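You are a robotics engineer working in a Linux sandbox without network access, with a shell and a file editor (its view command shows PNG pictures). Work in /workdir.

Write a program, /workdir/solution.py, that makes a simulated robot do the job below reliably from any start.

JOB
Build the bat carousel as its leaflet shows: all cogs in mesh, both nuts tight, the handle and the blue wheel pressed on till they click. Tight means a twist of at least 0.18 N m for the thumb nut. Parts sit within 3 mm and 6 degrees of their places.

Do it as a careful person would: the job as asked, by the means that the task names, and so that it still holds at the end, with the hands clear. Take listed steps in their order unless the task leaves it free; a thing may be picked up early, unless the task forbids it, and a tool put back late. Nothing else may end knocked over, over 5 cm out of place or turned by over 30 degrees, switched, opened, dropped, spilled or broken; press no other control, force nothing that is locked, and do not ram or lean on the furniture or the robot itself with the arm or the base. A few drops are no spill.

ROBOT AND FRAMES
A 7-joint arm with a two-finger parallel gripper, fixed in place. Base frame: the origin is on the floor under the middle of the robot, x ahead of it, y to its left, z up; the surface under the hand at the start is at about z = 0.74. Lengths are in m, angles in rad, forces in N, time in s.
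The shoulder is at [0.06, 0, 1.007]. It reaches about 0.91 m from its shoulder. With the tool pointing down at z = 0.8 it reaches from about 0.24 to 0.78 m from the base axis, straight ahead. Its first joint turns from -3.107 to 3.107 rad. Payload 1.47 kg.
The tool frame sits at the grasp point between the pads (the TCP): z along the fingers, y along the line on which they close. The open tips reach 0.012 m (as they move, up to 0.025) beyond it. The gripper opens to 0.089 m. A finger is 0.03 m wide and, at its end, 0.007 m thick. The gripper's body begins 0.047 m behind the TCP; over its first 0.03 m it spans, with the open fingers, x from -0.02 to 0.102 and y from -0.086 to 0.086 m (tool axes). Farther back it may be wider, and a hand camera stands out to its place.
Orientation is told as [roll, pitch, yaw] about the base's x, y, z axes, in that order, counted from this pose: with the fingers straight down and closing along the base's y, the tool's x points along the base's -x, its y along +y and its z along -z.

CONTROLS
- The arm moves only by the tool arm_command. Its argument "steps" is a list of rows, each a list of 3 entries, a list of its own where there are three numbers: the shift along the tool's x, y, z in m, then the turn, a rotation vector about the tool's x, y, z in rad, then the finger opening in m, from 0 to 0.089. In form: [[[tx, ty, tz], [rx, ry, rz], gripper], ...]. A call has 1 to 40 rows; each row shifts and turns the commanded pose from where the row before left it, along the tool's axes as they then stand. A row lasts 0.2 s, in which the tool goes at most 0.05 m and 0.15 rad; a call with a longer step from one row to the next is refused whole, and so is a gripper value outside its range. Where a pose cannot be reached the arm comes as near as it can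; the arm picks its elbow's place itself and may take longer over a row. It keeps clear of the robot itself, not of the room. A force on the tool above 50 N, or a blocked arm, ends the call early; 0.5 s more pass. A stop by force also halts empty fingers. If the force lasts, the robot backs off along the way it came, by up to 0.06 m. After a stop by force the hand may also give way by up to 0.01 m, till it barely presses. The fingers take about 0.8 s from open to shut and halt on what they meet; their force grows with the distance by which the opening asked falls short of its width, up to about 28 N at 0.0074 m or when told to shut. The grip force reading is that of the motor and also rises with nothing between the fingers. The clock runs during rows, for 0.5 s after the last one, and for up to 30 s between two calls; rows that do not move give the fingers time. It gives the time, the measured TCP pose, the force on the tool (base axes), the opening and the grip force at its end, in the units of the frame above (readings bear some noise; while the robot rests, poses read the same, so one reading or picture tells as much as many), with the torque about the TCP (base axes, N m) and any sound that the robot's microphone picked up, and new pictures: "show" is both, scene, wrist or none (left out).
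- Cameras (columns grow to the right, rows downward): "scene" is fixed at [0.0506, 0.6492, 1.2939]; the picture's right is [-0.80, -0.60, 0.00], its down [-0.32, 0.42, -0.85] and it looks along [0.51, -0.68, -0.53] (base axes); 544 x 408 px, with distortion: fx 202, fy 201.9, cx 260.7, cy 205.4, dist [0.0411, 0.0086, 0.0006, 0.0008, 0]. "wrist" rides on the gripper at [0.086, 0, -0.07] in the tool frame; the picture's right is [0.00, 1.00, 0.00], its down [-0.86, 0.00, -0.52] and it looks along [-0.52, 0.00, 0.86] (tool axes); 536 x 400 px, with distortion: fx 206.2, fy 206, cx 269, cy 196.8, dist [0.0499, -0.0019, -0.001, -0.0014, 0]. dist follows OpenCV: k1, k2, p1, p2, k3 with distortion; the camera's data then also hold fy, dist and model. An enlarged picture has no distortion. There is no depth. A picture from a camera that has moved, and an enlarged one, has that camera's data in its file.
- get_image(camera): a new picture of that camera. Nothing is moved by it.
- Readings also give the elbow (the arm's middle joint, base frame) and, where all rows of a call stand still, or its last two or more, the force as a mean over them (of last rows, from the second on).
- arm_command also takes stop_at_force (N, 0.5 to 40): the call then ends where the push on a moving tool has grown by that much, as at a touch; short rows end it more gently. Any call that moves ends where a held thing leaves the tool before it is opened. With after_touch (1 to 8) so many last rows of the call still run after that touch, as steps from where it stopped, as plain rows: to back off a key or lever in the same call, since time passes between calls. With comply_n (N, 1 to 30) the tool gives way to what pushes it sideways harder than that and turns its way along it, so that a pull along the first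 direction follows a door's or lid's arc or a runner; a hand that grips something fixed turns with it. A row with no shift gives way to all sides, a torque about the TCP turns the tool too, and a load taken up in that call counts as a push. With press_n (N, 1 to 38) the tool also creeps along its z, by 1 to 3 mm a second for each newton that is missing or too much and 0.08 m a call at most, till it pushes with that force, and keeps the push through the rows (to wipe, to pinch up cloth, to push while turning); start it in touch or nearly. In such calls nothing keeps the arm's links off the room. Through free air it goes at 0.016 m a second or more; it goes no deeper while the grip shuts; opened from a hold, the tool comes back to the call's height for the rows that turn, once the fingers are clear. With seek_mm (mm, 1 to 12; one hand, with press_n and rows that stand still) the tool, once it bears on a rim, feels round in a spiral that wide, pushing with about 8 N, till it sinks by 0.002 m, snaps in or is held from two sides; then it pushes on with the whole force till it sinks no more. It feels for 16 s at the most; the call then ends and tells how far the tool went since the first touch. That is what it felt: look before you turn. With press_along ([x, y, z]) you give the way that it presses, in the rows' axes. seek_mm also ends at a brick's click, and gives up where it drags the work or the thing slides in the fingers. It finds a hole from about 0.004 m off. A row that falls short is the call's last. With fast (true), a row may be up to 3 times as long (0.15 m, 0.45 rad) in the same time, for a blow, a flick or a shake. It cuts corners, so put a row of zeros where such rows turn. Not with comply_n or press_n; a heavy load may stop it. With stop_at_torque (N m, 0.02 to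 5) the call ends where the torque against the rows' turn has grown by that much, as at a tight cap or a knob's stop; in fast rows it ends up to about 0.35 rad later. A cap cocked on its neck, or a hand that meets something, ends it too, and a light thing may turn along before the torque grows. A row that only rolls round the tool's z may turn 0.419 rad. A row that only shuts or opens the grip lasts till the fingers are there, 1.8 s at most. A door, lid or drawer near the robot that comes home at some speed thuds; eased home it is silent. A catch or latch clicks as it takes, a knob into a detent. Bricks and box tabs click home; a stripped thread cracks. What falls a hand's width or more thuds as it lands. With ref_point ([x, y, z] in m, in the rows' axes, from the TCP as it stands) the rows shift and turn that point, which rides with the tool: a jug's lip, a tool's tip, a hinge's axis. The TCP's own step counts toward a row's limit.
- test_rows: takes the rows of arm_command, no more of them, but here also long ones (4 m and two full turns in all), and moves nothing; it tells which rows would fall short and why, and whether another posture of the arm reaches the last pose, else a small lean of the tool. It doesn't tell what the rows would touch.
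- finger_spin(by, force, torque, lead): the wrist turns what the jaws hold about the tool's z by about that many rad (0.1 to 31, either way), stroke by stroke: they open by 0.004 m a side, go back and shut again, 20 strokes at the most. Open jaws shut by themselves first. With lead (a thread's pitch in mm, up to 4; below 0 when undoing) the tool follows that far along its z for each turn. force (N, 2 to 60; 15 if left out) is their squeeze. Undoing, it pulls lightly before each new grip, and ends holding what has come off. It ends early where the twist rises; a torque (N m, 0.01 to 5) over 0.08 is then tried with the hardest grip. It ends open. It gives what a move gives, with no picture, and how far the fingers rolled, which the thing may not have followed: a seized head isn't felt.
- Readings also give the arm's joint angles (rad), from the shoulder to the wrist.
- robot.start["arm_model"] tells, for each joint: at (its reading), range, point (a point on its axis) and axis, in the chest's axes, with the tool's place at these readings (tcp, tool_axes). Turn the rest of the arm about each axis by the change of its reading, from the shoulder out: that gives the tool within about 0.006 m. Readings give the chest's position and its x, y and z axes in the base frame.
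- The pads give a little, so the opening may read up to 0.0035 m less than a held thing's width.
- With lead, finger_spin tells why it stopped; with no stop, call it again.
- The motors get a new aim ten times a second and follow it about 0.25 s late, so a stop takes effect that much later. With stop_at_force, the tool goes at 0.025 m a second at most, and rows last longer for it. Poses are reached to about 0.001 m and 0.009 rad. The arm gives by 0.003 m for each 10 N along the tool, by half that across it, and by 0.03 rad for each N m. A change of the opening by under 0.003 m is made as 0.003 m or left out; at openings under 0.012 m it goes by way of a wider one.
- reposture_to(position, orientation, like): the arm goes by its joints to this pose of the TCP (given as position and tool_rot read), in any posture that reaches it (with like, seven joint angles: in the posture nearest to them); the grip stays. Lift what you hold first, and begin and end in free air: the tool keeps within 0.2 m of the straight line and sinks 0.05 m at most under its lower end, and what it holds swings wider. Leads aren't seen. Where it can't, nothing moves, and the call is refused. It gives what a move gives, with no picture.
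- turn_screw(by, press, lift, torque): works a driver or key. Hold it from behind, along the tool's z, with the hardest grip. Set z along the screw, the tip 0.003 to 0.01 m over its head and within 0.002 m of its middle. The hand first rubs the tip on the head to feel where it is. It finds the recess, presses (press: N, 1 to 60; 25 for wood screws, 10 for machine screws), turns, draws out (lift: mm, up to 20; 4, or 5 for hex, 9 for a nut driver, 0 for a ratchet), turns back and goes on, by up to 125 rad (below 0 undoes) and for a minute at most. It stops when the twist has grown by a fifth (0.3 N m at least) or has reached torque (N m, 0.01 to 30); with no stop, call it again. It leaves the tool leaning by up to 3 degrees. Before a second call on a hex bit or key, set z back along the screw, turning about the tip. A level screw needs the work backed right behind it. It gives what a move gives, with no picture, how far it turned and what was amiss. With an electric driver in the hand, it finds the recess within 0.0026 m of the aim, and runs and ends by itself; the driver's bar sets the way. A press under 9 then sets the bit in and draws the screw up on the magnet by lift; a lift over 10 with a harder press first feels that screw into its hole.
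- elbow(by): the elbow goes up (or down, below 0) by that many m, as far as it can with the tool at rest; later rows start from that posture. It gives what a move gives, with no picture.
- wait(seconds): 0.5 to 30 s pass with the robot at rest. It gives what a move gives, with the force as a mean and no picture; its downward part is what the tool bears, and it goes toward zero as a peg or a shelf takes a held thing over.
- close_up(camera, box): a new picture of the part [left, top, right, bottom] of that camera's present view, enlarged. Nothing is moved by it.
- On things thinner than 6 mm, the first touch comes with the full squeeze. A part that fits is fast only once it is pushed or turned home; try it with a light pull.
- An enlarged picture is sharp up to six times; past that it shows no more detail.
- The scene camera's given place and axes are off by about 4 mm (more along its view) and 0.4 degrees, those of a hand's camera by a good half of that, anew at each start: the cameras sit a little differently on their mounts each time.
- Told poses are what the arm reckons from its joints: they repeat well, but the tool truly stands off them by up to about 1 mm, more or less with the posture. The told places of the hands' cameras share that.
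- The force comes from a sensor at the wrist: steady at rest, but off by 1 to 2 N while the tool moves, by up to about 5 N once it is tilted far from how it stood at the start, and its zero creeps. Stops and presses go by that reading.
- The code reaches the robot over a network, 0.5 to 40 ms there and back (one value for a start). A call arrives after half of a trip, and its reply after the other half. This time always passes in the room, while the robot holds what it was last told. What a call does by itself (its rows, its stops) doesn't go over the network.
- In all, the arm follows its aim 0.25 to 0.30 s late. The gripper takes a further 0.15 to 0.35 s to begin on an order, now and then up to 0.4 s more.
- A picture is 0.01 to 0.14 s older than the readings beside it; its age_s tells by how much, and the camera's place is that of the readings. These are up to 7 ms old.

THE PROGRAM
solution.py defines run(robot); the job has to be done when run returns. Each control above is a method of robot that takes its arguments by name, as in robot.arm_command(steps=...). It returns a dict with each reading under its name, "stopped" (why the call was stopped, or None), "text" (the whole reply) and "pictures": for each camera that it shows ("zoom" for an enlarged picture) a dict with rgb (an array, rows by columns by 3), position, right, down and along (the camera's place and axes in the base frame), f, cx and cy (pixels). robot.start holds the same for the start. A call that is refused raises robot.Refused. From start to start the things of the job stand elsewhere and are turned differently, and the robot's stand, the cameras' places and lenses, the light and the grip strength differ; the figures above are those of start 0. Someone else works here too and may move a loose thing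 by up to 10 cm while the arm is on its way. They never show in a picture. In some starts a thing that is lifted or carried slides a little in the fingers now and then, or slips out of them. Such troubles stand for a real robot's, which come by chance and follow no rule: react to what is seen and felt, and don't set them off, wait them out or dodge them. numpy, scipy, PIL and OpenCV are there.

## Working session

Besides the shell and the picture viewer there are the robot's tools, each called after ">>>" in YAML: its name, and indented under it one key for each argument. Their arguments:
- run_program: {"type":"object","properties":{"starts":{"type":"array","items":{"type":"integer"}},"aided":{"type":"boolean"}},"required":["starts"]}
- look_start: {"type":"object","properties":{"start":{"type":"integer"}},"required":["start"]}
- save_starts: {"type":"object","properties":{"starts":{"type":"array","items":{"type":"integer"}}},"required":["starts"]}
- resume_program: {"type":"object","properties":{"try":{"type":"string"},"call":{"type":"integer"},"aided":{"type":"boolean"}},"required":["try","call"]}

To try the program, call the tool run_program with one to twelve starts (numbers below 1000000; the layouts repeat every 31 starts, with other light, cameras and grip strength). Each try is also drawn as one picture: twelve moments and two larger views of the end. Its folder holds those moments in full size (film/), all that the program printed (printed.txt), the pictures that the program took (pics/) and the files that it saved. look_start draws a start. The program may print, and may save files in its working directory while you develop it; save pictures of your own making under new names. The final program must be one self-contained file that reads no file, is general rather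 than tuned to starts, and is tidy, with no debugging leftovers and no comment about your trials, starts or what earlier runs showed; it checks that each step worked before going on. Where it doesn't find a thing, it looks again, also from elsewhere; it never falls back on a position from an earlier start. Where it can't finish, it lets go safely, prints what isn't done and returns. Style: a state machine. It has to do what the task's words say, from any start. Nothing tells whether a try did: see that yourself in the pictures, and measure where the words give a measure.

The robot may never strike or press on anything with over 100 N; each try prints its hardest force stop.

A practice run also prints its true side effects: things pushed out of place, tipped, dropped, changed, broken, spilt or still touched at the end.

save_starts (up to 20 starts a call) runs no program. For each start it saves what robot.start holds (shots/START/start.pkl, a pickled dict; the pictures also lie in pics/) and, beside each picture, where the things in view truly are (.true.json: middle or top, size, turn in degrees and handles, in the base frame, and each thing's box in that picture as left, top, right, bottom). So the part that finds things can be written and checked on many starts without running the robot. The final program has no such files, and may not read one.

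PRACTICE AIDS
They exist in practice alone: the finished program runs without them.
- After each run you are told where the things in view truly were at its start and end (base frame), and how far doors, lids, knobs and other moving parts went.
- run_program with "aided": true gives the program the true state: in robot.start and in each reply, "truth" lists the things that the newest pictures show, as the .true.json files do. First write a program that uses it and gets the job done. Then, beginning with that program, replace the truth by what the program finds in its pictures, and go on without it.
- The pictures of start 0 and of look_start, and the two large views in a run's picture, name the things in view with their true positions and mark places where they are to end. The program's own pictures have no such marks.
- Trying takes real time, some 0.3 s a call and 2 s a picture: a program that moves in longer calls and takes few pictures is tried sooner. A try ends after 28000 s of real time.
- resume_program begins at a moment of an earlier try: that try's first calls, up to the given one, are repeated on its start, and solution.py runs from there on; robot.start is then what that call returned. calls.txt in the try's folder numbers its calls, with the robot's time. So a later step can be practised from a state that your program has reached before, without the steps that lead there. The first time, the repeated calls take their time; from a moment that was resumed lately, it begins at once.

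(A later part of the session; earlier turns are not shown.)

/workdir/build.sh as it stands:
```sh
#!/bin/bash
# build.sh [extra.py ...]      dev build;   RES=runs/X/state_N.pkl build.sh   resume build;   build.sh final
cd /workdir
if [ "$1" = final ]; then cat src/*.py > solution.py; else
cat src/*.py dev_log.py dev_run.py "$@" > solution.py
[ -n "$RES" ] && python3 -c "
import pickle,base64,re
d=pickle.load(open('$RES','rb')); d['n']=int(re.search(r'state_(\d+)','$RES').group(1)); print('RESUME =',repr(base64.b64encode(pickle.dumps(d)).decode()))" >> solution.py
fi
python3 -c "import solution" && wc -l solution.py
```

```bash
cd /workdir && cat src/50_scout.py src/60_seats.py; cat lg.py ed.py st.py mont.py
```

```text
class Scout:
    """Moves the hand about to find the plinth and the parts."""

    def __init__(self, arm):
        self.arm, self.eye = arm, Eye(arm)
        self.world = self.planner = self.board = None
        self.seats = []                 # those of the part that is being looked for again

    def travel(self, goal, opening=WIDE_OPEN, held=None, load=None):
        """Go to a pose in free air; with nothing held, the fingers take the opening on the way."""
        widest = self.arm.gap if held else max(opening, self.arm.gap)
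        if not self.arm.glide(self.planner.way(goal, widest, held, load), None if held else opening):
            raise Trouble("the arm was stopped on its way")
        if abs(self.arm.joints[2]) > 0.6:
            self.arm.call("elbow", by=0.1)

    def station(self, bearing, reach, height, side):
        """A pose from which the camera looks down and to the side."""
        place = self.arm.kinematics.shoulder[:2] + reach * np.array([math.cos(bearing), math.sin(bearing)])
        return Pose(np.r_[place, height], tool_axes(bearing + side * math.pi / 2))

    def sweep(self, side, reach=0.52):
        """Pictures of the whole table from high above."""
        stations = [self.station(b * DEG + (1 - side) * 0.08, reach, 1.05, side) for b in range(-55, 66, 20)]
        if math.dist(self.arm.aim.p, stations[0].p) > math.dist(self.arm.aim.p, stations[-1].p):
            stations.reverse()
        if self.world is None:
            self.arm.reposture(stations[len(stations) // 2])
        else:
            self.travel(stations[0])
        views = []
        for station in stations:
            self.arm.glide(self.arm.between(self.arm.aim, station), WIDE_OPEN)
            views += self.eye.strip()
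        return Survey(views)

    def find_site(self, survey):
        """Find the plinth, and from it the camera's error on its mount and the rest of the fixed things."""
        for guess in survey.plinth_guesses(0.74 - TABLE_TOP * MM):
            starts = [guess.shifted(np.array([x, y, 0]) * MM) for x in (-5, 5) for y in (-5, 5)]
            site = best_fit(survey.views, PLINTH, starts, (8, 5, 3, 2), (20, 20, 1, 0.1, 0.1, 5))
            if match(survey.views, PLINTH, site)[0] > 0.15 and self.calibrate(site):
                break
        else:
            return False
        for view in survey.views:
            view.camera = view.told @ self.eye.lens
        self.board = survey.board_tint(site)
        self.world.leaflet = survey.leaflet(self.world.site)
        self.world.clutter = survey.clutter(self.world, self.board)
        return True

    def calibrate(self, site):
        """Look at the plinth from all sides."""
        views = []
        for heading, lean in ((90, X * 17), (90, -Y * 28), (180, -Y * 28), (180, Y * 17), (270, Y * 23), (270, -X * 17)):
            R = tool_axes(heading * DEG, lean * DEG)
            self.arm.glide(self.arm.between(self.arm.aim, Pose(site.p + Z * 0.04 - R @ (0.02, 0, 0.115), R)))
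            views += [self.eye.look(site((x, 0, 0.015)), 0.055) for x in (-0.07, 0.07)]
        site, lens = calibrate(views, PLINTH, site, self.eye.lens)
        if match(views, PLINTH, site)[0] < 0.3:
            self.arm.glide(self.arm.between(self.arm.aim, self.station(0, 0.5, 1.05, 1)))
            return False
        self.eye.lens, self.world = lens, World(Pose(site.p, turn(Z * site.heading)))
        self.planner = Planner(self.arm, self.world)
        return True

    def vantage(self, point, ray, distance):
        """An easy pose from which the camera sees a point along a ray, clear of the fingers."""
        sight = CAMERA_MOUNT.R @ turn(X * 9 * DEG) @ Z
        axes = turn(ray * ROUND[:, None] * DEG) @ swing(sight, ray)
        places = point - ray * distance - axes @ CAMERA_MOUNT.p
        poses = [Pose(*pose) for pose in zip(places, axes)]
        costs = self.planner.awkwardness(places, axes) + [0.25 * turned(self.arm.aim, pose) for pose in poses]
        cloud, hand = self.world.cloud(), Hand.at(WIDE_OPEN)
        for k in np.argsort(costs):
            if self.world.is_free(poses[k], hand, cloud, 20 * MM) and self.planner.reaches([poses[k]]):
                return poses[k]
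        return None

    def look_from(self, point, slant, radius, without=None, distance=0.25):
        """A picture of a spot from above, aslant to the side by so many degrees."""
        bearing = self.arm.kinematics.bearing(point)
        outward = np.clip((math.dist(point[:2], self.arm.kinematics.shoulder[:2]) - 0.55) * 1.6, -0.15, 0.45)
        for more, farther in itertools.product((0, 0.2, 0.4), (0, 0.05, 0.1)):
            ray = turn(Z * bearing) @ unit(np.array([math.tan(outward + more), math.tan(slant * DEG), -1]))
            pose = self.vantage(point, ray, distance + farther)
            if pose:
                self.travel(pose)
                return self.eye.look(point, radius, self.world.screens(without))
        raise Trouble("no place to look from")

    def identify(self, point, kinds, side):
        """Look closely at a spot, and note the part of one of these kinds that lies there. Tells whether one does."""
        radius = max(MESHES[kind].radius for kind in kinds)
        views = [self.look_from(point, slant * side, radius + 25 * MM) for slant in (-8, 34)]
        floor = max(self.world.floor(point), self.world.level(BOARD_TOP))
        found = []
        for kind in kinds:
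            ways = attitudes(kind, {"bridge": 0, "spacer": 90}.get(kind, 180))
            levels = (max(self.world.level(TABLE_TOP), point[2] - 0.045), max(floor, point[2] - 5 * MM))
            starts = search(views, SKETCHES[kind], ways, point, levels)
            starts += [home for home in self.homes(kind) if math.dist(home.p[:2], point[:2]) < 0.025]
            found += [Thing(kind, fit(views, MESHES[kind], start)) for start in starts]
        for thing in sorted(filter(self.world.can_rest, found), key=lambda t: -evidence(views, t.mesh, t.pose))[:3]:
            thing.pose = squared(views, thing.kind, levelled(views, thing.mesh, thing.pose))
            if self.is_shown(thing, views, 0.48, 1):
                self.world.things.append(thing)
                return True
        return False

    def examine(self, point, kinds, side):
        """Identify a part that lies at a spot on the floor, or else on top of what stands there."""
        if self.identify(point, kinds, side):
            return
        cloud = self.world.cloud()
        top = cloud[np.linalg.norm((cloud - point)[:, :2], axis=1) < 0.03, 2].max(initial=0)
        if top > point[2]:
            self.identify(np.r_[point[:2], top], kinds, side)

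    def has_colour(self, thing, views):
        """Whether any of the views shows a thing's colour where it should be."""
        points = thing.cloud[::3]
        for view in views:
            mask = cv2.dilate(tinted(tints(view.rgb) - self.board, LOOKS[thing.kind][0]), np.ones((3, 3)))
            if np.sum(sample(view, mask, points)[1] > 0) > 0.08 * len(points):
                return True
        return False

    def is_shown(self, thing, views, least=0.42, sure=0.55):
        """Whether the views bear out a thing's edges and, unless that is beyond doubt, its colour."""
        share, length = match(views, thing.mesh, thing.pose)
        return share > least and length > 25 and (share > sure or self.has_colour(thing, views))

    def refit(self, thing, starts, slack):
        """Look at a part from where the hand is, and correct its pose. Tells whether it is there."""
        view = self.eye.look(starts[0](thing.mesh.middle), thing.mesh.radius + 7 * MM, self.world.screens(thing))
        seen = Thing(thing.kind, best_fit([view], thing.mesh, starts, (2, 1, 0.5), slack))
        if not self.is_shown(seen, [view]):
            return False
        thing.pose = seen.pose
        return True

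    def homes(self, kind):
        """The poses in which the board's holders, or the carousel, may carry a part of a kind."""
        spots = {"bat": [(x, y, BOARD_TOP) for x, y in BAT_HOLDERS], "bridge": [(0, 125, BOARD_TOP + 10)]}
        return [self.world.site @ Pose(np.array(spot) * MM) for spot in spots.get(kind, ())] + self.seats

    def missing(self, kind):
        return KIT.count(kind) - sum(thing.kind == kind for thing in self.world.things)

    def take_stock(self, survey, side, kinds, most_looks=7, at_home=False):
        """Look closely at what the survey shows of the parts that are missing."""
        for kind in kinds:
            tried = []
            while self.missing(kind) and len(tried) < most_looks:
                points = [home(MESHES[kind].middle) for home in self.homes(kind) if at_home]
                points = [point for point in points if not self.world.is_taken(point)]
                points += survey.sightings(kind, self.world, self.board)
                points = [point for point in points if all(math.dist(point, other) > 0.015 for other in tried)]
                if not points:
                    break
                tried.append(points[0])
                self.examine(points[0], [k for k in LOOKS if LOOKS[k][0] is LOOKS[kind][0] and self.missing(k)], side)

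    def glance(self, point, side):
        """Pictures of a spot's surroundings from high above."""
        reach = np.clip(math.dist(point[:2], self.arm.kinematics.shoulder[:2]), 0.45, 0.6)
        self.travel(self.station(self.arm.kinematics.bearing(point) - side * 0.02, reach, 1.05, side))
        return Survey(self.eye.strip())

    def find_again(self, kind, near, seats):
        """Look for a part that isn't where it was: round about that spot, then all over the table."""
        wanted, self.seats = self.missing(kind), seats
        if near is not None and self.world.is_taken(near) and self.identify(near, [kind], 1):
            return
        if near is not None:
            self.take_stock(self.glance(near, 1), 1, [kind], 2)
            if self.missing(kind) == wanted:
                self.examine(np.r_[near[:2], self.world.floor(near) + LOOKS[kind][2] * MM], [kind], 1)
        for side, reach in ((-1, 0.52), (1, 0.6)):
            if self.missing(kind) == wanted:
                self.take_stock(self.sweep(side, reach), side, [kind])
        if self.missing(kind) == wanted:
            raise Trouble(f"the {kind} isn't found")


# ---------------------------------------------------------------- where the parts go

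FLIP = Pose(R=turn(X * math.pi))
# For each part: how far it slides onto its seat, and how much of that is left once it bears on its thread
# or its catch, in mm; and how far the hand may lean as it is put on, in degrees.
FITS = {"orange cog": (18, 0, 31), "white cog": (18, 0, 31), "green cog": (18, 0, 31), "purple cog": (18, 0, 31),
        "spacer": (45, 0, 24), "bridge": (36.2, 0, 16), "nut": (12, 7.5, 31),
        "handle": (10, 3, 31), "wheel": (10, 3, 31), "bat": (12, 0, 31)}
PUSH_POINTS = {"handle": (-1.5, 0, 14), "wheel": (0, 0, 38)}
SPACER_HEIGHT, BRIDGE_TOP, SHAFT_SHOULDER, BAT_FOOT = 25.0, 33.0, 50.0, 26.0


class Carousel:
    """The parts that have been put on, and the seats of the next one."""

    def __init__(self, world):
        self.world, self.parts = world, []

    @property
    def next_kind(self):
        return KIT[len(self.parts)] if len(self.parts) < len(KIT) else None

    def all_of(self, kind):
        return [part for part in self.parts if part.kind == kind]

    def base(self, kind):
        """The turning part that a part meshes with or sits on, if any."""
        if kind in TEETH:
            return self.parts[-1] if self.parts else None
        return next(iter(self.all_of({**SHAFTS, "bat": "wheel"}.get(kind))), None)

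    def move(self, site):
        """The plinth has play in its guides, and takes all its parts along."""
        for part in self.parts:
            part.pose = site @ self.world.site.inverse() @ part.pose
        self.world.site = site

    def turn(self, base, pose):
        for bat in self.all_of("bat") if base.kind == "wheel" else ():
            bat.pose = pose @ base.pose.inverse() @ bat.pose
        base.pose = pose

    def upright(self, x, z, heading=0.0):
        return (self.world.site @ Pose((x * MM, 0, z * MM))).spun(heading)

    def heading(self, thing):
        return (self.world.site.inverse() @ thing.pose).heading

    def seats(self, kind):
        """The poses in which the next part may sit, each with a price."""
        base = self.base(kind)
        if kind == "orange cog":
            return [(self.upright(PINS[kind], WASHER, k * math.pi / 8), 0.4 * (k % 4 > 0)) for k in range(16)]
        if kind in TEETH:
            offset = wrap(self.heading(base), 2 * math.pi / TEETH[base.kind]) * TEETH[base.kind]
            headings = math.pi + (math.pi - offset + 2 * math.pi * np.arange(TEETH[kind])) / TEETH[kind]
            return [(self.upright(PINS[kind], WASHER, heading), 0) for heading in headings]
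        if kind == "bridge":
            return [(self.upright(0, SPACER_HEIGHT, heading), 0) for heading in (0, math.pi)]
        if kind in SHAFTS:
            shoulder = Pose(base.pose.p + Z * SHAFT_SHOULDER * MM, self.world.site.R)
            headings = self.heading(base) + np.arange(4) * math.pi / 2
            return [(shoulder.spun(a), math.cos(a) + 1 if kind == "handle" else 0) for a in headings]
        if kind == "bat":
            holes = [base.pose.spun(a) @ Pose(np.array([WHEEL_HOLE_RADIUS, 0, BAT_FOOT]) * MM) for a in WHEEL_HOLES]
            poses = [hole.spun(way * math.pi / 2) for hole in holes for way in (-1, 1)]
        else:
            height = BRIDGE_TOP if kind == "nut" else 0
            poses = [pose for x in STUDS for pose in upright_poses(kind, self.upright(x, height).p)]
        return [(pose, 0) for pose in poses
                if all(math.dist(pose.p[:2], part.pose.p[:2]) > 15 * MM for part in self.all_of(kind))]

    def seat_of(self, thing):
        """The seat that a loose part is already on, or None."""
        pose = thing.pose
        if thing.kind == "spacer" and pose.tilt > 90 * DEG:
            pose = pose @ Pose(Z * SPACER_HEIGHT * MM) @ FLIP
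        rest = FITS[thing.kind][1]
        most_tilt, most_off = (13, 3) if rest else (8, 4.5) if thing.kind == "bat" else (6, 3)
        for seat, _ in self.seats(thing.kind):
            x, y, z = (pose.p - seat.p) / MM
            is_turned = thing.kind == "bat" and abs(wrap(pose.heading - seat.heading)) > 4 * DEG
            if pose.tilt < most_tilt * DEG and math.hypot(x, y) < most_off and -3 < z < rest + 2.5 and not is_turned:
                return seat
        return None


def upright_poses(kind, foot):
    """The poses in which a part stands upright on a spot."""
    poses = [Pose(foot).spun(a * DEG) for a in ROUND]
    if kind == "spacer":
        poses += [pose.shifted(Z * SPACER_HEIGHT * MM) @ FLIP for pose in poses]
    return poses


def side_poses(kind, spot):
    """The poses in which a part rests on its side on a spot."""
    mesh = MESHES[kind]
    rolls = {"handle": (-6.5, 186.5), "bat": (0, 180), "nut": (15,)}.get(kind, (0,))
    tilt = {"orange cog": 113, "purple cog": 107}.get(kind, 90)
    poses = []
    for roll, heading in itertools.product(rolls, ROUND[::2]):
        R = turn(Z * heading * DEG) @ turn(X * tilt * DEG) @ turn(Z * roll * DEG)
        poses.append(Pose(spot - R @ mesh.middle - Z * ((mesh.corners - mesh.middle) @ R[2]).min(), R))
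    return poses
import sys,re,glob
# lg.py run [from [to]] [-c]  (-c: no call lines); run = 024_start1 or 023
a=[x for x in sys.argv[1:] if x not in ('-c','-n')]; L=open((glob.glob(f'runs/{a[0]}/log.txt') or glob.glob(f'runs/{a[0]}*/log.txt'))[0]).read().split('\n'); on=len(a)<2
for l in L:
    if not on and re.search(a[1],l): on=True
    elif on and len(a)>2 and re.search(a[2],l): break
    if not on or re.match(r'(position|tool_rot|joint|elbow|chest|time_s|force|mean force|wrist_torque|finger_gap|grip_force)',l): continue
    if '-n' in sys.argv and 'NOT shown' in l: continue
    if '-c' in sys.argv and l.startswith('   #') and not re.search('stopped|heard|reach|REFUS|seek',l): continue
    l=re.sub('the force on the tool changed by.*?asked','FORCE',l); l=re.sub('; the commanded pose now[^|]*','',l); l=re.sub(r'press_along: \[.*?\], ','',l); l=re.sub(r' j \[.*?\]','',l)
    l=l.replace('the tool went since the first touch:','went').replace('stop_at_force','saf').replace('steps: ','n').replace('stopped in row','stop@')
    l=re.sub(r'\s+',' ',l)
    if '-c' in sys.argv: l=re.sub(r'sum: \[.*?\], ','',l)
    print(l[:240])
def sub(p,a,b,n=1):
    s=open(p).read(); assert a in s,(p,a); open(p,'w').write(s.replace(a,b) if n==0 else s.replace(a,b,n))
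def between(p,a,b,new):
    s=open(p).read(); i=s.index(a); j=s.index(b,i) if b else len(s); open(p,'w').write(s[:i]+new+s[j:])
from vt import *
class Fake:
    def __init__(s, start): s.start = start
def note(*a): print(*a)
def fmt(p): return f'[{p.p[0]/MM:.1f} {p.p[1]/MM:.1f} {p.p[2]/MM:.1f}] tilt {p.tilt/DEG:.1f} head {p.heading/DEG:.1f}'
def state(path):
    d = pickle.load(open(path, 'rb')); b = Builder(Fake(d['start'])); b.arm.aim = Pose(*d['aim'])
    W = b.world = b.scout.world = World(Pose(*d['site'])); W.leaflet = Pose(*d['leaf']); W.clutter = d['clutter']
    for k, p, f in d['things']: W.things.append(Thing(k, Pose(*p))); W.things[-1].fitted = f
    b.planner = b.scout.planner = Planner(b.arm, W); b.carousel = Carousel(W); b.handler = Handler(b.scout); b.carousel.parts = [W.things[i] for i in d['parts']]
    return b
import sys,cv2,numpy as np
def mont(out,files,cols=2,rot=False,scale=1):
    ims=[cv2.imread(f) if isinstance(f,str) else f for f in files]
    if rot: ims=[i[::-1,::-1] for i in ims]
    if scale!=1: ims=[cv2.resize(i,None,fx=scale,fy=scale,interpolation=cv2.INTER_CUBIC if scale>1 else cv2.INTER_AREA) for i in ims]
    h=max(i.shape[0] for i in ims); w=max(i.shape[1] for i in ims)
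    rows=-(-len(ims)//cols)
    M=np.zeros((rows*h,cols*w,3),np.uint8)
    for k,i in enumerate(ims): M[k//cols*h:k//cols*h+i.shape[0],k%cols*w:k%cols*w+i.shape[1]]=i
    cv2.imwrite(out,M)
if __name__=='__main__':
    mont(sys.argv[1],sys.argv[5:],int(sys.argv[2]),int(sys.argv[3]),float(sys.argv[4]))
```

```bash
cd /workdir && ./build.sh
```

```text
2074 solution.py
```

>>> run_program:
  starts: [1,2,6,8,12,13,14,15,16,17,18,19]
  aided: true

```text
start 1: the program ran to its end; ended at 1168 s after 437 calls; force stops 0; side effects: none; picture: runs/026_start1/film.png
truly, at the start (base frame, m): orange cog middle [0.755, 0.397, 0.779], turned -137.0 degrees; white cog middle [0.402, 0.135, 0.751], turned 93.0 degrees; green cog middle [0.527, 0.412, 0.757], turned 172.0 degrees; purple cog middle [0.721, 0.094, 0.779], turned 147.0 degrees; spacer pillar middle [0.673, 0.355, 0.761], turned -46.0 degrees; spacer pillar middle [0.587, 0.229, 0.761], turned -139.0 degrees; bridge bar middle [0.668, 0.07, 0.763], turned -90.0 degrees; flying bat middle [0.693, -0.09, 0.772], turned -90.0 degrees; flying bat middle [0.693, -0.156, 0.772], turned -90.0 degrees; flying bat middle [0.693, -0.222, 0.772], turned -90.0 degrees; thumb nut middle [0.458, -0.075, 0.75], turned 100.0 degrees; thumb nut middle [0.474, -0.151, 0.756], turned 42.0 degrees; winding handle middle [0.725, 0.018, 0.757], turned -17.0 degrees; bat wheel middle [0.598, -0.21, 0.768], turned -90.0 degrees; carousel plinth middle [0.543, 0.07, 0.782], turned -90.0 degrees; bat carousel board middle [0.618, 0.07, 0.75], turned -90.0 degrees
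truly, at the end (base frame, m): orange cog middle [0.544, 0.128, 0.802], turned -89.0 degrees; white cog middle [0.543, 0.089, 0.783], turned 107.0 degrees; green cog middle [0.544, 0.052, 0.783], turned 120.0 degrees; purple cog middle [0.543, 0.013, 0.802], turned 127.0 degrees; spacer pillar middle [0.543, -0.035, 0.783], turned -173.0 degrees; bridge bar middle [0.543, 0.07, 0.8], turned -90.0 degrees; flying bat middle [0.551, 0.033, 0.871], turned -22.0 degrees; flying bat middle [0.556, -0.004, 0.871], turned 39.0 degrees; flying bat middle [0.522, 0.01, 0.871], turned -82.0 degrees; thumb nut middle [0.543, -0.035, 0.811], turned -145.0 degrees; thumb nut middle [0.544, 0.175, 0.811], turned 64.0 degrees; winding handle middle [0.534, 0.128, 0.837], turned 1.0 degrees; bat wheel middle [0.543, 0.013, 0.841], turned -143.0 degrees; carousel plinth middle [0.543, 0.07, 0.782], turned -90.0 degrees; bat carousel board middle [0.618, 0.07, 0.75], turned -90.0 degrees; bat carousel leaflet middle [0.888, 0.07, 0.873], turned -90.0 degrees
The carousel is built.
parts 14 cpu 74

start 2: the program ran to its end; ended at 1154 s after 451 calls; force stops 0; side effects: none; picture: runs/026_start2/film.png
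truly, at the start (base frame, m): orange cog middle [0.666, 0.399, 0.779], turned -30.0 degrees; white cog middle [0.471, 0.268, 0.76], turned 164.0 degrees; green cog middle [0.518, 0.383, 0.76], turned -28.0 degrees; purple cog middle [0.739, -0.024, 0.779], turned 71.0 degrees; spacer pillar middle [0.722, 0.338, 0.761], turned -70.0 degrees; spacer pillar middle [0.669, 0.283, 0.761], turned 31.0 degrees; bridge bar middle [0.668, 0.07, 0.763], turned -90.0 degrees; flying bat middle [0.693, -0.09, 0.772], turned -90.0 degrees; flying bat middle [0.693, -0.156, 0.772], turned -90.0 degrees; flying bat middle [0.693, -0.222, 0.772], turned -90.0 degrees; thumb nut middle [0.425, -0.028, 0.747], turned 120.0 degrees; thumb nut middle [0.338, -0.003, 0.747], turned -106.0 degrees; winding handle middle [0.607, -0.089, 0.757], turned -96.0 degrees; bat wheel middle [0.598, -0.21, 0.768], turned -90.0 degrees; tea towel middle [0.548, -0.403, 0.76], its own corners [[0.541, -0.535, 0.741], [0.607, -0.421, 0.742], [0.491, -0.298, 0.741], [0.521, -0.487, 0.759]], 23% lying open; carousel plinth middle [0.543, 0.07, 0.782], turned -90.0 degrees
truly, at the end (base frame, m): orange cog middle [0.543, 0.128, 0.802], turned -90.0 degrees; white cog middle [0.543, 0.088, 0.783], turned 179.0 degrees; green cog middle [0.544, 0.051, 0.783], turned -60.0 degrees; purple cog middle [0.543, 0.012, 0.802], turned 68.0 degrees; bridge bar middle [0.543, 0.07, 0.8], turned -90.0 degrees; flying bat middle [0.539, 0.034, 0.871], turned 8.0 degrees; flying bat middle [0.525, -0.001, 0.871], turned -52.0 degrees; flying bat middle [0.563, 0.004, 0.871], turned 68.0 degrees; thumb nut middle [0.543, -0.035, 0.811], turned 116.0 degrees; thumb nut middle [0.543, 0.175, 0.811], turned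 -103.0 degrees; winding handle middle [0.533, 0.128, 0.837], turned 0.0 degrees; bat wheel middle [0.543, 0.012, 0.841], turned -112.0 degrees; carousel plinth middle [0.543, 0.07, 0.782], turned -90.0 degrees; bat carousel board middle [0.618, 0.07, 0.75], turned -90.0 degrees; bat carousel leaflet middle [0.892, -0.007, 0.873], turned -90.0 degrees
The carousel is built.
parts 14 cpu 74

start 6: the program ran to its end; ended at 1150 s after 444 calls; force stops 0; side effects: none; picture: runs/026_start6/film.png
truly, at the start (base frame, m): orange cog middle [0.618, 0.389, 0.779], turned 47.0 degrees; white cog middle [0.366, 0.171, 0.751], turned 9.0 degrees; green cog middle [0.495, 0.412, 0.757], turned -14.0 degrees; purple cog middle [0.691, 0.26, 0.779], turned -41.0 degrees; spacer pillar middle [0.705, 0.397, 0.761], turned -107.0 degrees; spacer pillar middle [0.627, 0.206, 0.761], turned 71.0 degrees; bridge bar middle [0.668, 0.07, 0.763], turned -90.0 degrees; flying bat middle [0.693, -0.09, 0.772], turned -90.0 degrees; flying bat middle [0.693, -0.156, 0.772], turned -90.0 degrees; flying bat middle [0.693, -0.222, 0.772], turned -90.0 degrees; thumb nut middle [0.418, 0.01, 0.747], turned 107.0 degrees; thumb nut middle [0.361, -0.181, 0.747], turned -125.0 degrees; winding handle middle [0.751, 0.073, 0.757], turned -156.0 degrees; bat wheel middle [0.626, -0.201, 0.768], turned 155.0 degrees; carousel plinth middle [0.543, 0.07, 0.782], turned -90.0 degrees; bat carousel board middle [0.618, 0.07, 0.75], turned -90.0 degrees
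truly, at the end (base frame, m): orange cog middle [0.543, 0.127, 0.802], turned 0.0 degrees; white cog middle [0.543, 0.088, 0.783], turned -36.0 degrees; green cog middle [0.544, 0.052, 0.783], turned -67.0 degrees; purple cog middle [0.543, 0.012, 0.802], turned -71.0 degrees; bridge bar middle [0.544, 0.069, 0.8], turned -90.0 degrees; flying bat middle [0.548, 0.033, 0.871], turned -10.0 degrees; flying bat middle [0.56, -0.002, 0.871], turned 50.0 degrees; flying bat middle [0.523, 0.005, 0.871], turned -70.0 degrees; thumb nut middle [0.543, -0.035, 0.811], turned 97.0 degrees; thumb nut middle [0.543, 0.175, 0.811], turned -121.0 degrees; winding handle middle [0.543, 0.137, 0.837], turned -90.0 degrees; bat wheel middle [0.543, 0.012, 0.841], turned 109.0 degrees; carousel plinth middle [0.543, 0.07, 0.782], turned -90.0 degrees; bat carousel board middle [0.618, 0.07, 0.75], turned -90.0 degrees; bat carousel leaflet middle [0.896, -0.016, 0.873], turned -91.0 degrees
put_on: the arm was stopped on its way
The carousel is built.
parts 14 cpu 69

start 8: the program ran to its end; ended at 1357 s after 525 calls; force stops 0; side effects: none; picture: runs/026_start8/film.png
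truly, at the start (base frame, m): orange cog middle [0.673, 0.332, 0.779], turned 11.0 degrees; white cog middle [0.48, -0.066, 0.751], turned 88.0 degrees; green cog middle [0.403, 0.32, 0.751], turned -136.0 degrees; purple cog middle [0.676, 0.191, 0.779], turned 146.0 degrees; spacer pillar middle [0.816, 0.309, 0.761], turned -121.0 degrees; spacer pillar middle [0.683, -0.097, 0.761], turned 6.0 degrees; bridge bar middle [0.718, 0.02, 0.763], turned -90.0 degrees; flying bat middle [0.743, -0.14, 0.772], turned -90.0 degrees; flying bat middle [0.743, -0.206, 0.772], turned -90.0 degrees; flying bat middle [0.743, -0.272, 0.772], turned -90.0 degrees; thumb nut middle [0.382, 0.001, 0.747], turned -179.0 degrees; thumb nut middle [0.539, -0.253, 0.756], turned -123.0 degrees; winding handle middle [0.761, -0.045, 0.757], turned -67.0 degrees; bat wheel middle [0.648, -0.26, 0.768], turned -90.0 degrees; carousel plinth middle [0.593, 0.02, 0.782], turned -90.0 degrees; bat carousel board middle [0.668, 0.02, 0.75], turned -90.0 degrees
truly, at the end (base frame, m): orange cog middle [0.592, 0.077, 0.802], turned 1.0 degrees; white cog middle [0.592, 0.038, 0.783], turned 73.0 degrees; green cog middle [0.592, 0.001, 0.783], turned -144.0 degrees; purple cog middle [0.592, -0.038, 0.802], turned 138.0 degrees; spacer pillar middle [0.591, 0.124, 0.783], turned -172.0 degrees; bridge bar middle [0.592, 0.019, 0.8], turned -90.0 degrees; flying bat middle [0.596, -0.017, 0.871], turned -11.0 degrees; flying bat middle [0.608, -0.052, 0.871], turned 48.0 degrees; flying bat middle [0.571, -0.045, 0.871], turned -70.0 degrees; thumb nut middle [0.591, 0.124, 0.811], turned -166.0 degrees; thumb nut middle [0.592, -0.086, 0.811], turned -135.0 degrees; winding handle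 middle [0.582, 0.077, 0.837], turned 1.0 degrees; bat wheel middle [0.592, -0.038, 0.841], turned -132.0 degrees; carousel plinth middle [0.592, 0.019, 0.782], turned -90.0 degrees; bat carousel board middle [0.667, 0.02, 0.75], turned -90.0 degrees; bat carousel leaflet middle [0.942, -0.007, 0.873], turned -91.0 degrees
put_on: the arm was stopped on its way
pick: the green cog has slipped out
put_on: the wheel isn't seen in the fingers
recover: the wheel has slipped out
The carousel is built.
parts 14 cpu 90

start 12: the program ran to its end; ended at 1153 s after 424 calls; force stops 0; side effects: none; picture: runs/026_start12/film.png
truly, at the start (base frame, m): orange cog middle [0.616, 0.332, 0.779], turned 11.0 degrees; white cog middle [0.437, 0.11, 0.751], turned -17.0 degrees; green cog middle [0.528, 0.42, 0.756], turned -2.0 degrees; purple cog middle [0.653, 0.259, 0.779], turned 64.0 degrees; spacer pillar middle [0.75, 0.361, 0.761], turned 81.0 degrees; spacer pillar middle [0.625, -0.046, 0.761], turned 70.0 degrees; bridge bar middle [0.668, 0.07, 0.763], turned -90.0 degrees; flying bat middle [0.693, -0.09, 0.772], turned -90.0 degrees; flying bat middle [0.693, -0.156, 0.772], turned -90.0 degrees; flying bat middle [0.693, -0.222, 0.772], turned -90.0 degrees; thumb nut middle [0.476, -0.145, 0.756], turned 167.0 degrees; thumb nut middle [0.487, -0.208, 0.756], turned -2.0 degrees; winding handle middle [0.737, -0.094, 0.757], turned 118.0 degrees; bat wheel middle [0.74, -0.222, 0.768], turned 3.0 degrees; carousel plinth middle [0.543, 0.07, 0.782], turned -90.0 degrees
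truly, at the end (base frame, m): orange cog middle [0.542, 0.127, 0.802], turned -1.0 degrees; white cog middle [0.543, 0.088, 0.783], turned -1.0 degrees; green cog middle [0.543, 0.051, 0.783], turned -38.0 degrees; purple cog middle [0.543, 0.011, 0.802], turned 43.0 degrees; spacer pillar middle [0.543, -0.036, 0.783], turned 99.0 degrees; bridge bar middle [0.543, 0.069, 0.8], turned -89.0 degrees; flying bat middle [0.537, -0.009, 0.871], turned -17.0 degrees; flying bat middle [0.528, 0.027, 0.871], turned 43.0 degrees; flying bat middle [0.564, 0.016, 0.871], turned -77.0 degrees; thumb nut middle [0.543, -0.036, 0.811], turned 180.0 degrees; thumb nut middle [0.542, 0.174, 0.811], turned 14.0 degrees; winding handle middle [0.542, 0.137, 0.837], turned -91.0 degrees; bat wheel middle [0.543, 0.011, 0.841], turned 43.0 degrees; carousel plinth middle [0.542, 0.069, 0.782], turned -90.0 degrees; bat carousel board middle [0.618, 0.07, 0.75], turned -90.0 degrees; bat carousel leaflet middle [0.892, 0.084, 0.873], turned -92.0 degrees
The carousel is built.
parts 14 cpu 74

start 13: the program ran to its end; ended at 1282 s after 481 calls; force stops 0; side effects: none; picture: runs/026_start13/film.png
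truly, at the start (base frame, m): orange cog middle [0.729, 0.294, 0.779], turned -162.0 degrees; white cog middle [0.389, -0.03, 0.751], turned -147.0 degrees; green cog middle [0.585, 0.35, 0.751], turned -146.0 degrees; purple cog middle [0.737, -0.032, 0.779], turned -52.0 degrees; spacer pillar middle [0.669, 0.26, 0.761], turned -114.0 degrees; spacer pillar middle [0.741, 0.183, 0.761], turned -92.0 degrees; bridge bar middle [0.668, -0.03, 0.763], turned -90.0 degrees; flying bat middle [0.693, -0.19, 0.772], turned -90.0 degrees; flying bat middle [0.693, -0.256, 0.772], turned -90.0 degrees; flying bat middle [0.693, -0.322, 0.772], turned -90.0 degrees; thumb nut middle [0.53, -0.309, 0.756], turned -179.0 degrees; thumb nut middle [0.331, -0.158, 0.747], turned -114.0 degrees; winding handle middle [0.593, -0.22, 0.764], turned -90.0 degrees; bat wheel middle [0.754, -0.338, 0.768], turned -43.0 degrees; carousel plinth middle [0.543, -0.03, 0.782], turned -90.0 degrees; bat carousel board middle [0.618, -0.03, 0.75], turned -90.0 degrees
truly, at the end (base frame, m): orange cog middle [0.543, 0.028, 0.802], turned -180.0 degrees; white cog middle [0.543, -0.012, 0.783], turned 179.0 degrees; green cog middle [0.544, -0.048, 0.783], turned 92.0 degrees; purple cog middle [0.544, -0.087, 0.802], turned -48.0 degrees; spacer pillar middle [0.543, -0.135, 0.783], turned -165.0 degrees; spacer pillar middle [0.543, 0.076, 0.783], turned -11.0 degrees; bridge bar middle [0.543, -0.03, 0.8], turned -90.0 degrees; flying bat middle [0.551, -0.067, 0.871], turned -17.0 degrees; flying bat middle [0.558, -0.103, 0.871], turned 41.0 degrees; flying bat middle [0.523, -0.092, 0.871], turned -79.0 degrees; thumb nut middle [0.543, 0.075, 0.811], turned -138.0 degrees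; thumb nut middle [0.544, -0.135, 0.811], turned -96.0 degrees; winding handle middle [0.543, 0.038, 0.837], turned -90.0 degrees; bat wheel middle [0.544, -0.087, 0.841], turned -138.0 degrees; carousel plinth middle [0.543, -0.03, 0.782], turned -90.0 degrees; bat carousel board middle [0.618, -0.03, 0.75], turned -90.0 degrees
put_on: the arm was stopped on its way
choose: the nut can't be reached
The carousel is built.
parts 14 cpu 77

start 14: the program ran to its end; ended at 1154 s after 436 calls; force stops 0; side effects: none; picture: runs/026_start14/film.png
truly, at the start (base frame, m): orange cog middle [0.752, 0.254, 0.779], turned 137.0 degrees; white cog middle [0.351, -0.032, 0.751], turned 33.0 degrees; green cog middle [0.472, 0.311, 0.757], turned -146.0 degrees; purple cog middle [0.719, 0.16, 0.779], turned 102.0 degrees; spacer pillar middle [0.631, 0.28, 0.761], turned 94.0 degrees; spacer pillar middle [0.754, -0.071, 0.761], turned -95.0 degrees; bridge bar middle [0.668, -0.03, 0.763], turned -90.0 degrees; flying bat middle [0.693, -0.19, 0.772], turned -90.0 degrees; flying bat middle [0.693, -0.256, 0.772], turned -90.0 degrees; flying bat middle [0.693, -0.322, 0.772], turned -90.0 degrees; thumb nut middle [0.421, -0.101, 0.747], turned 84.0 degrees; thumb nut middle [0.444, 0.007, 0.747], turned 62.0 degrees; winding handle middle [0.712, -0.101, 0.757], turned 104.0 degrees; bat wheel middle [0.574, -0.306, 0.768], turned 110.0 degrees; carousel plinth middle [0.543, -0.03, 0.782], turned -90.0 degrees; bat carousel board middle [0.618, -0.03, 0.75], turned -90.0 degrees
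truly, at the end (base frame, m): orange cog middle [0.543, 0.028, 0.802], turned 90.0 degrees; white cog middle [0.543, -0.012, 0.783], turned 1.0 degrees; green cog middle [0.543, -0.048, 0.783], turned 93.0 degrees; purple cog middle [0.543, -0.088, 0.802], turned 72.0 degrees; spacer pillar middle [0.543, -0.135, 0.783], turned 22.0 degrees; spacer pillar middle [0.543, 0.075, 0.783], turned 6.0 degrees; bridge bar middle [0.543, -0.029, 0.8], turned -90.0 degrees; flying bat middle [0.547, -0.109, 0.871], turned 12.0 degrees; flying bat middle [0.559, -0.073, 0.871], turned -48.0 degrees; flying bat middle [0.523, -0.08, 0.871], turned 73.0 degrees; thumb nut middle [0.543, 0.075, 0.811], turned 109.0 degrees; thumb nut middle [0.543, -0.135, 0.811], turned 43.0 degrees; winding handle middle [0.533, 0.028, 0.837], turned 0.0 degrees; bat wheel middle [0.543, -0.088, 0.841], turned 72.0 degrees; carousel plinth middle [0.543, -0.03, 0.782], turned -90.0 degrees; bat carousel board middle [0.618, -0.03, 0.75], turned -90.0 degrees
The carousel is built.
parts 14 cpu 74

start 15: the program ran to its end; ended at 1149 s after 442 calls; force stops 0; side effects: none; picture: runs/026_start15/film.png
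truly, at the start (base frame, m): orange cog middle [0.595, 0.3, 0.779], turned -45.0 degrees; white cog middle [0.417, 0.181, 0.751], turned 19.0 degrees; green cog middle [0.358, 0.382, 0.751], turned 151.0 degrees; purple cog middle [0.738, 0.195, 0.779], turned -162.0 degrees; spacer pillar middle [0.707, 0.359, 0.761], turned 27.0 degrees; spacer pillar middle [0.623, 0.145, 0.761], turned 145.0 degrees; bridge bar middle [0.668, 0.07, 0.763], turned -90.0 degrees; flying bat middle [0.693, -0.09, 0.772], turned -90.0 degrees; flying bat middle [0.693, -0.156, 0.772], turned -90.0 degrees; flying bat middle [0.693, -0.222, 0.772], turned -90.0 degrees; thumb nut middle [0.411, 0.093, 0.747], turned -25.0 degrees; thumb nut middle [0.504, -0.137, 0.756], turned 84.0 degrees; winding handle middle [0.75, -0.014, 0.757], turned 151.0 degrees; bat wheel middle [0.634, -0.204, 0.768], turned -70.0 degrees; carousel plinth middle [0.543, 0.07, 0.782], turned -90.0 degrees; bat carousel board middle [0.618, 0.07, 0.75], turned -90.0 degrees
truly, at the end (base frame, m): orange cog middle [0.544, 0.128, 0.802], turned -90.0 degrees; white cog middle [0.543, 0.088, 0.783], turned 31.0 degrees; green cog middle [0.544, 0.052, 0.783], turned 98.0 degrees; purple cog middle [0.544, 0.013, 0.802], turned -177.0 degrees; bridge bar middle [0.544, 0.071, 0.8], turned -90.0 degrees; flying bat middle [0.534, -0.006, 0.871], turned -28.0 degrees; flying bat middle [0.532, 0.031, 0.871], turned 33.0 degrees; flying bat middle [0.565, 0.014, 0.871], turned -88.0 degrees; thumb nut middle [0.543, -0.035, 0.811], turned -60.0 degrees; thumb nut middle [0.544, 0.175, 0.811], turned 109.0 degrees; winding handle middle [0.544, 0.138, 0.837], turned -90.0 degrees; bat wheel middle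 [0.544, 0.013, 0.841], turned -87.0 degrees; carousel plinth middle [0.544, 0.07, 0.782], turned -90.0 degrees; bat carousel board middle [0.618, 0.07, 0.75], turned -90.0 degrees; bat carousel leaflet middle [0.9, 0.009, 0.873], turned -91.0 degrees
The carousel is built.
parts 14 cpu 73

start 16: the program ran to its end; ended at 1204 s after 507 calls; force stops 0; side effects: none; picture: runs/026_start16/film.png
truly, at the start (base frame, m): orange cog middle [0.612, 0.376, 0.779], turned 105.0 degrees; white cog middle [0.4, 0.104, 0.751], turned 129.0 degrees; green cog middle [0.525, 0.417, 0.756], turned 118.0 degrees; purple cog middle [0.746, 0.229, 0.779], turned 151.0 degrees; spacer pillar middle [0.721, 0.333, 0.761], turned -89.0 degrees; spacer pillar middle [0.755, 0.13, 0.761], turned 151.0 degrees; bridge bar middle [0.668, 0.07, 0.763], turned -90.0 degrees; flying bat middle [0.693, -0.09, 0.772], turned -90.0 degrees; flying bat middle [0.693, -0.156, 0.772], turned -90.0 degrees; flying bat middle [0.693, -0.222, 0.772], turned -90.0 degrees; thumb nut middle [0.554, -0.103, 0.756], turned 151.0 degrees; thumb nut middle [0.388, 0.029, 0.747], turned -133.0 degrees; winding handle middle [0.747, -0.032, 0.757], turned -27.0 degrees; bat wheel middle [0.76, -0.253, 0.768], turned -137.0 degrees; carousel plinth middle [0.543, 0.07, 0.782], turned -90.0 degrees; bat carousel board middle [0.618, 0.07, 0.75], turned -90.0 degrees
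truly, at the end (base frame, m): orange cog middle [0.541, 0.126, 0.802], turned 90.0 degrees; white cog middle [0.541, 0.086, 0.783], turned 145.0 degrees; green cog middle [0.541, 0.05, 0.783], turned 166.0 degrees; purple cog middle [0.542, 0.011, 0.802], turned 135.0 degrees; spacer pillar middle [0.542, 0.173, 0.783], turned -60.0 degrees; bridge bar middle [0.542, 0.068, 0.8], turned -90.0 degrees; flying bat middle [0.693, -0.223, 0.772], turned -90.0 degrees; thumb nut middle [0.541, 0.173, 0.818], turned -144.0 degrees; thumb nut middle [0.542, -0.037, 0.811], turned -146.0 degrees; winding handle middle [0.746, -0.033, 0.757], turned -27.0 degrees; bat wheel middle [0.76, -0.254, 0.768], turned -137.0 degrees; carousel plinth middle [0.542, 0.068, 0.782], turned -90.0 degrees; bat carousel board middle [0.617, 0.069, 0.75], turned -90.0 degrees; bat carousel leaflet middle [0.895, 0.055, 0.873], turned -90.0 degrees
Not done: nut, handle, wheel, bat, bat, bat
parts 8 cpu 78

start 17: the program ran to its end; ended at 1140 s after 431 calls; force stops 0; side effects: none; picture: runs/026_start17/film.png
truly, at the start (base frame, m): orange cog middle [0.78, 0.277, 0.777], turned -28.0 degrees; white cog middle [0.424, 0.015, 0.751], turned 121.0 degrees; green cog middle [0.537, 0.288, 0.76], turned 100.0 degrees; purple cog middle [0.707, 0.134, 0.779], turned 91.0 degrees; spacer pillar middle [0.69, 0.25, 0.761], turned 31.0 degrees; spacer pillar middle [0.658, 0.183, 0.761], turned -95.0 degrees; bridge bar middle [0.668, -0.03, 0.763], turned -90.0 degrees; flying bat middle [0.693, -0.19, 0.772], turned -90.0 degrees; flying bat middle [0.693, -0.256, 0.772], turned -90.0 degrees; flying bat middle [0.693, -0.322, 0.772], turned -90.0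 degrees; thumb nut middle [0.405, -0.075, 0.747], turned 13.0 degrees; thumb nut middle [0.473, -0.276, 0.756], turned -29.0 degrees; winding handle middle [0.731, 0.083, 0.757], turned -89.0 degrees; bat wheel middle [0.624, -0.308, 0.768], turned 75.0 degrees; carousel plinth middle [0.543, -0.03, 0.782], turned -90.0 degrees; bat carousel board middle [0.618, -0.03, 0.75], turned -90.0 degrees
truly, at the end (base frame, m): orange cog middle [0.543, 0.027, 0.802], turned 1.0 degrees; white cog middle [0.543, -0.012, 0.783], turned 70.0 degrees; green cog middle [0.544, -0.049, 0.783], turned -6.0 degrees; purple cog middle [0.543, -0.088, 0.802], turned 65.0 degrees; spacer pillar middle [0.543, 0.074, 0.783], turned 80.0 degrees; bridge bar middle [0.544, -0.031, 0.8], turned -90.0 degrees; flying bat middle [0.545, -0.109, 0.871], turned 5.0 degrees; flying bat middle [0.561, -0.076, 0.871], turned -55.0 degrees; flying bat middle [0.524, -0.079, 0.871], turned 66.0 degrees; thumb nut middle [0.543, -0.135, 0.811], turned -10.0 degrees; thumb nut middle [0.543, 0.075, 0.811], turned 23.0 degrees; winding handle middle [0.543, 0.037, 0.837], turned -89.0 degrees; bat wheel middle [0.543, -0.088, 0.841], turned 65.0 degrees; carousel plinth middle [0.543, -0.03, 0.782], turned -90.0 degrees; bat carousel board middle [0.618, -0.03, 0.75], turned -90.0 degrees; bat carousel leaflet middle [0.892, -0.018, 0.873], turned -91.0 degrees
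The carousel is built.
parts 14 cpu 75

start 18: the program ran to its end; ended at 1248 s after 473 calls; force stops 0; side effects: none; picture: runs/026_start18/film.png
truly, at the start (base frame, m): orange cog middle [0.681, 0.295, 0.779], turned 56.0 degrees; white cog middle [0.553, 0.134, 0.76], turned 37.0 degrees; green cog middle [0.459, 0.275, 0.757], turned -88.0 degrees; purple cog middle [0.698, 0.151, 0.779], turned 53.0 degrees; spacer pillar middle [0.758, 0.21, 0.761], turned -138.0 degrees; spacer pillar middle [0.745, 0.031, 0.761], turned -122.0 degrees; bridge bar middle [0.668, -0.03, 0.763], turned -90.0 degrees; flying bat middle [0.693, -0.19, 0.772], turned -90.0 degrees; flying bat middle [0.693, -0.256, 0.772], turned -90.0 degrees; flying bat middle [0.693, -0.322, 0.772], turned -90.0 degrees; thumb nut middle [0.412, 0.077, 0.747], turned 164.0 degrees; thumb nut middle [0.405, -0.221, 0.747], turned -13.0 degrees; winding handle middle [0.744, -0.109, 0.757], turned 76.0 degrees; bat wheel middle [0.598, -0.31, 0.768], turned -90.0 degrees; tea towel middle [0.548, -0.503, 0.76], its own corners [[0.542, -0.635, 0.741], [0.608, -0.521, 0.742], [0.491, -0.398, 0.741], [0.521, -0.587, 0.759]], 23% lying open; carousel plinth middle [0.543, -0.03, 0.782], turned -90.0 degrees
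truly, at the end (base frame, m): orange cog middle [0.543, 0.027, 0.802], turned -1.0 degrees; white cog middle [0.543, -0.012, 0.783], turned 4.0 degrees; green cog middle [0.544, -0.048, 0.783], turned -117.0 degrees; purple cog middle [0.543, -0.088, 0.802], turned 16.0 degrees; spacer pillar middle [0.543, 0.075, 0.783], turned -96.0 degrees; bridge bar middle [0.543, -0.03, 0.8], turned -90.0 degrees; flying bat middle [0.549, -0.109, 0.871], turned 16.0 degrees; flying bat middle [0.558, -0.072, 0.871], turned -44.0 degrees; flying bat middle [0.522, -0.083, 0.871], turned 76.0 degrees; thumb nut middle [0.543, -0.135, 0.811], turned 97.0 degrees; thumb nut middle [0.543, 0.075, 0.811], turned -17.0 degrees; winding handle middle [0.533, 0.028, 0.837], turned -1.0 degrees; bat wheel middle [0.543, -0.088, 0.841], turned -164.0 degrees; carousel plinth middle [0.543, -0.03, 0.782], turned -90.0 degrees; bat carousel board middle [0.618, -0.03, 0.75], turned -90.0 degrees; bat carousel leaflet middle [0.891, -0.06, 0.873], turned -90.0 degrees
pick: the nut has slipped out
The carousel is built.
parts 14 cpu 79

start 19: the program ran to its end; ended at 976 s after 334 calls; force stops 0; side effects: none; picture: runs/026_start19/film.png
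truly, at the start (base frame, m): orange cog middle [0.62, 0.397, 0.779], turned -111.0 degrees; white cog middle [0.469, 0.258, 0.76], turned -149.0 degrees; green cog middle [0.564, 0.486, 0.751], turned 122.0 degrees; purple cog middle [0.61, 0.282, 0.779], turned -61.0 degrees; spacer pillar middle [0.697, 0.356, 0.761], turned -150.0 degrees; spacer pillar middle [0.756, 0.208, 0.761], turned 60.0 degrees; bridge bar middle [0.668, 0.07, 0.763], turned -90.0 degrees; flying bat middle [0.693, -0.09, 0.772], turned -90.0 degrees; flying bat middle [0.693, -0.156, 0.772], turned -90.0 degrees; flying bat middle [0.693, -0.222, 0.772], turned -90.0 degrees; thumb nut middle [0.417, -0.112, 0.747], turned 136.0 degrees; thumb nut middle [0.457, -0.009, 0.749], turned 127.0 degrees; winding handle middle [0.618, -0.107, 0.757], turned 108.0 degrees; bat wheel middle [0.598, -0.21, 0.768], turned -90.0 degrees; tea towel middle [0.548, -0.403, 0.76], its own corners [[0.541, -0.535, 0.741], [0.607, -0.421, 0.742], [0.491, -0.298, 0.741], [0.521, -0.487, 0.759]], 23% lying open; carousel plinth middle [0.543, 0.07, 0.782], turned -90.0 degrees
truly, at the end (base frame, m): orange cog middle [0.543, 0.127, 0.802], turned -180.0 degrees; white cog middle [0.543, 0.088, 0.783], turned -145.0 degrees; green cog middle [0.543, 0.051, 0.783], turned 63.0 degrees; purple cog middle [0.543, 0.012, 0.802], turned -74.0 degrees; spacer pillar middle [0.543, 0.175, 0.783], turned -111.0 degrees; spacer pillar middle [0.542, -0.035, 0.783], turned 37.0 degrees; bridge bar middle [0.543, 0.069, 0.8], turned -90.0 degrees; flying bat middle [0.693, -0.09, 0.772], turned -90.0 degrees; flying bat middle [0.693, -0.156, 0.772], turned -90.0 degrees; flying bat middle [0.693, -0.222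, 0.772], turned -90.0 degrees; thumb nut middle [0.543, 0.175, 0.811], turned 168.0 degrees; thumb nut middle [0.543, -0.035, 0.811], turned 116.0 degrees; winding handle middle [0.618, -0.107, 0.757], turned 108.0 degrees; bat wheel middle [0.598, -0.21, 0.768], turned -90.0 degrees; carousel plinth middle [0.543, 0.07, 0.782], turned -90.0 degrees; bat carousel board middle [0.618, 0.07, 0.75], turned -90.0 degrees
pick: no free way for the arm
pick: no free way for the arm
pick: no free way for the arm
pick: no free way for the arm
pick: no free way for the arm
Not done: handle, wheel, bat, bat, bat
parts 9 cpu 74
```

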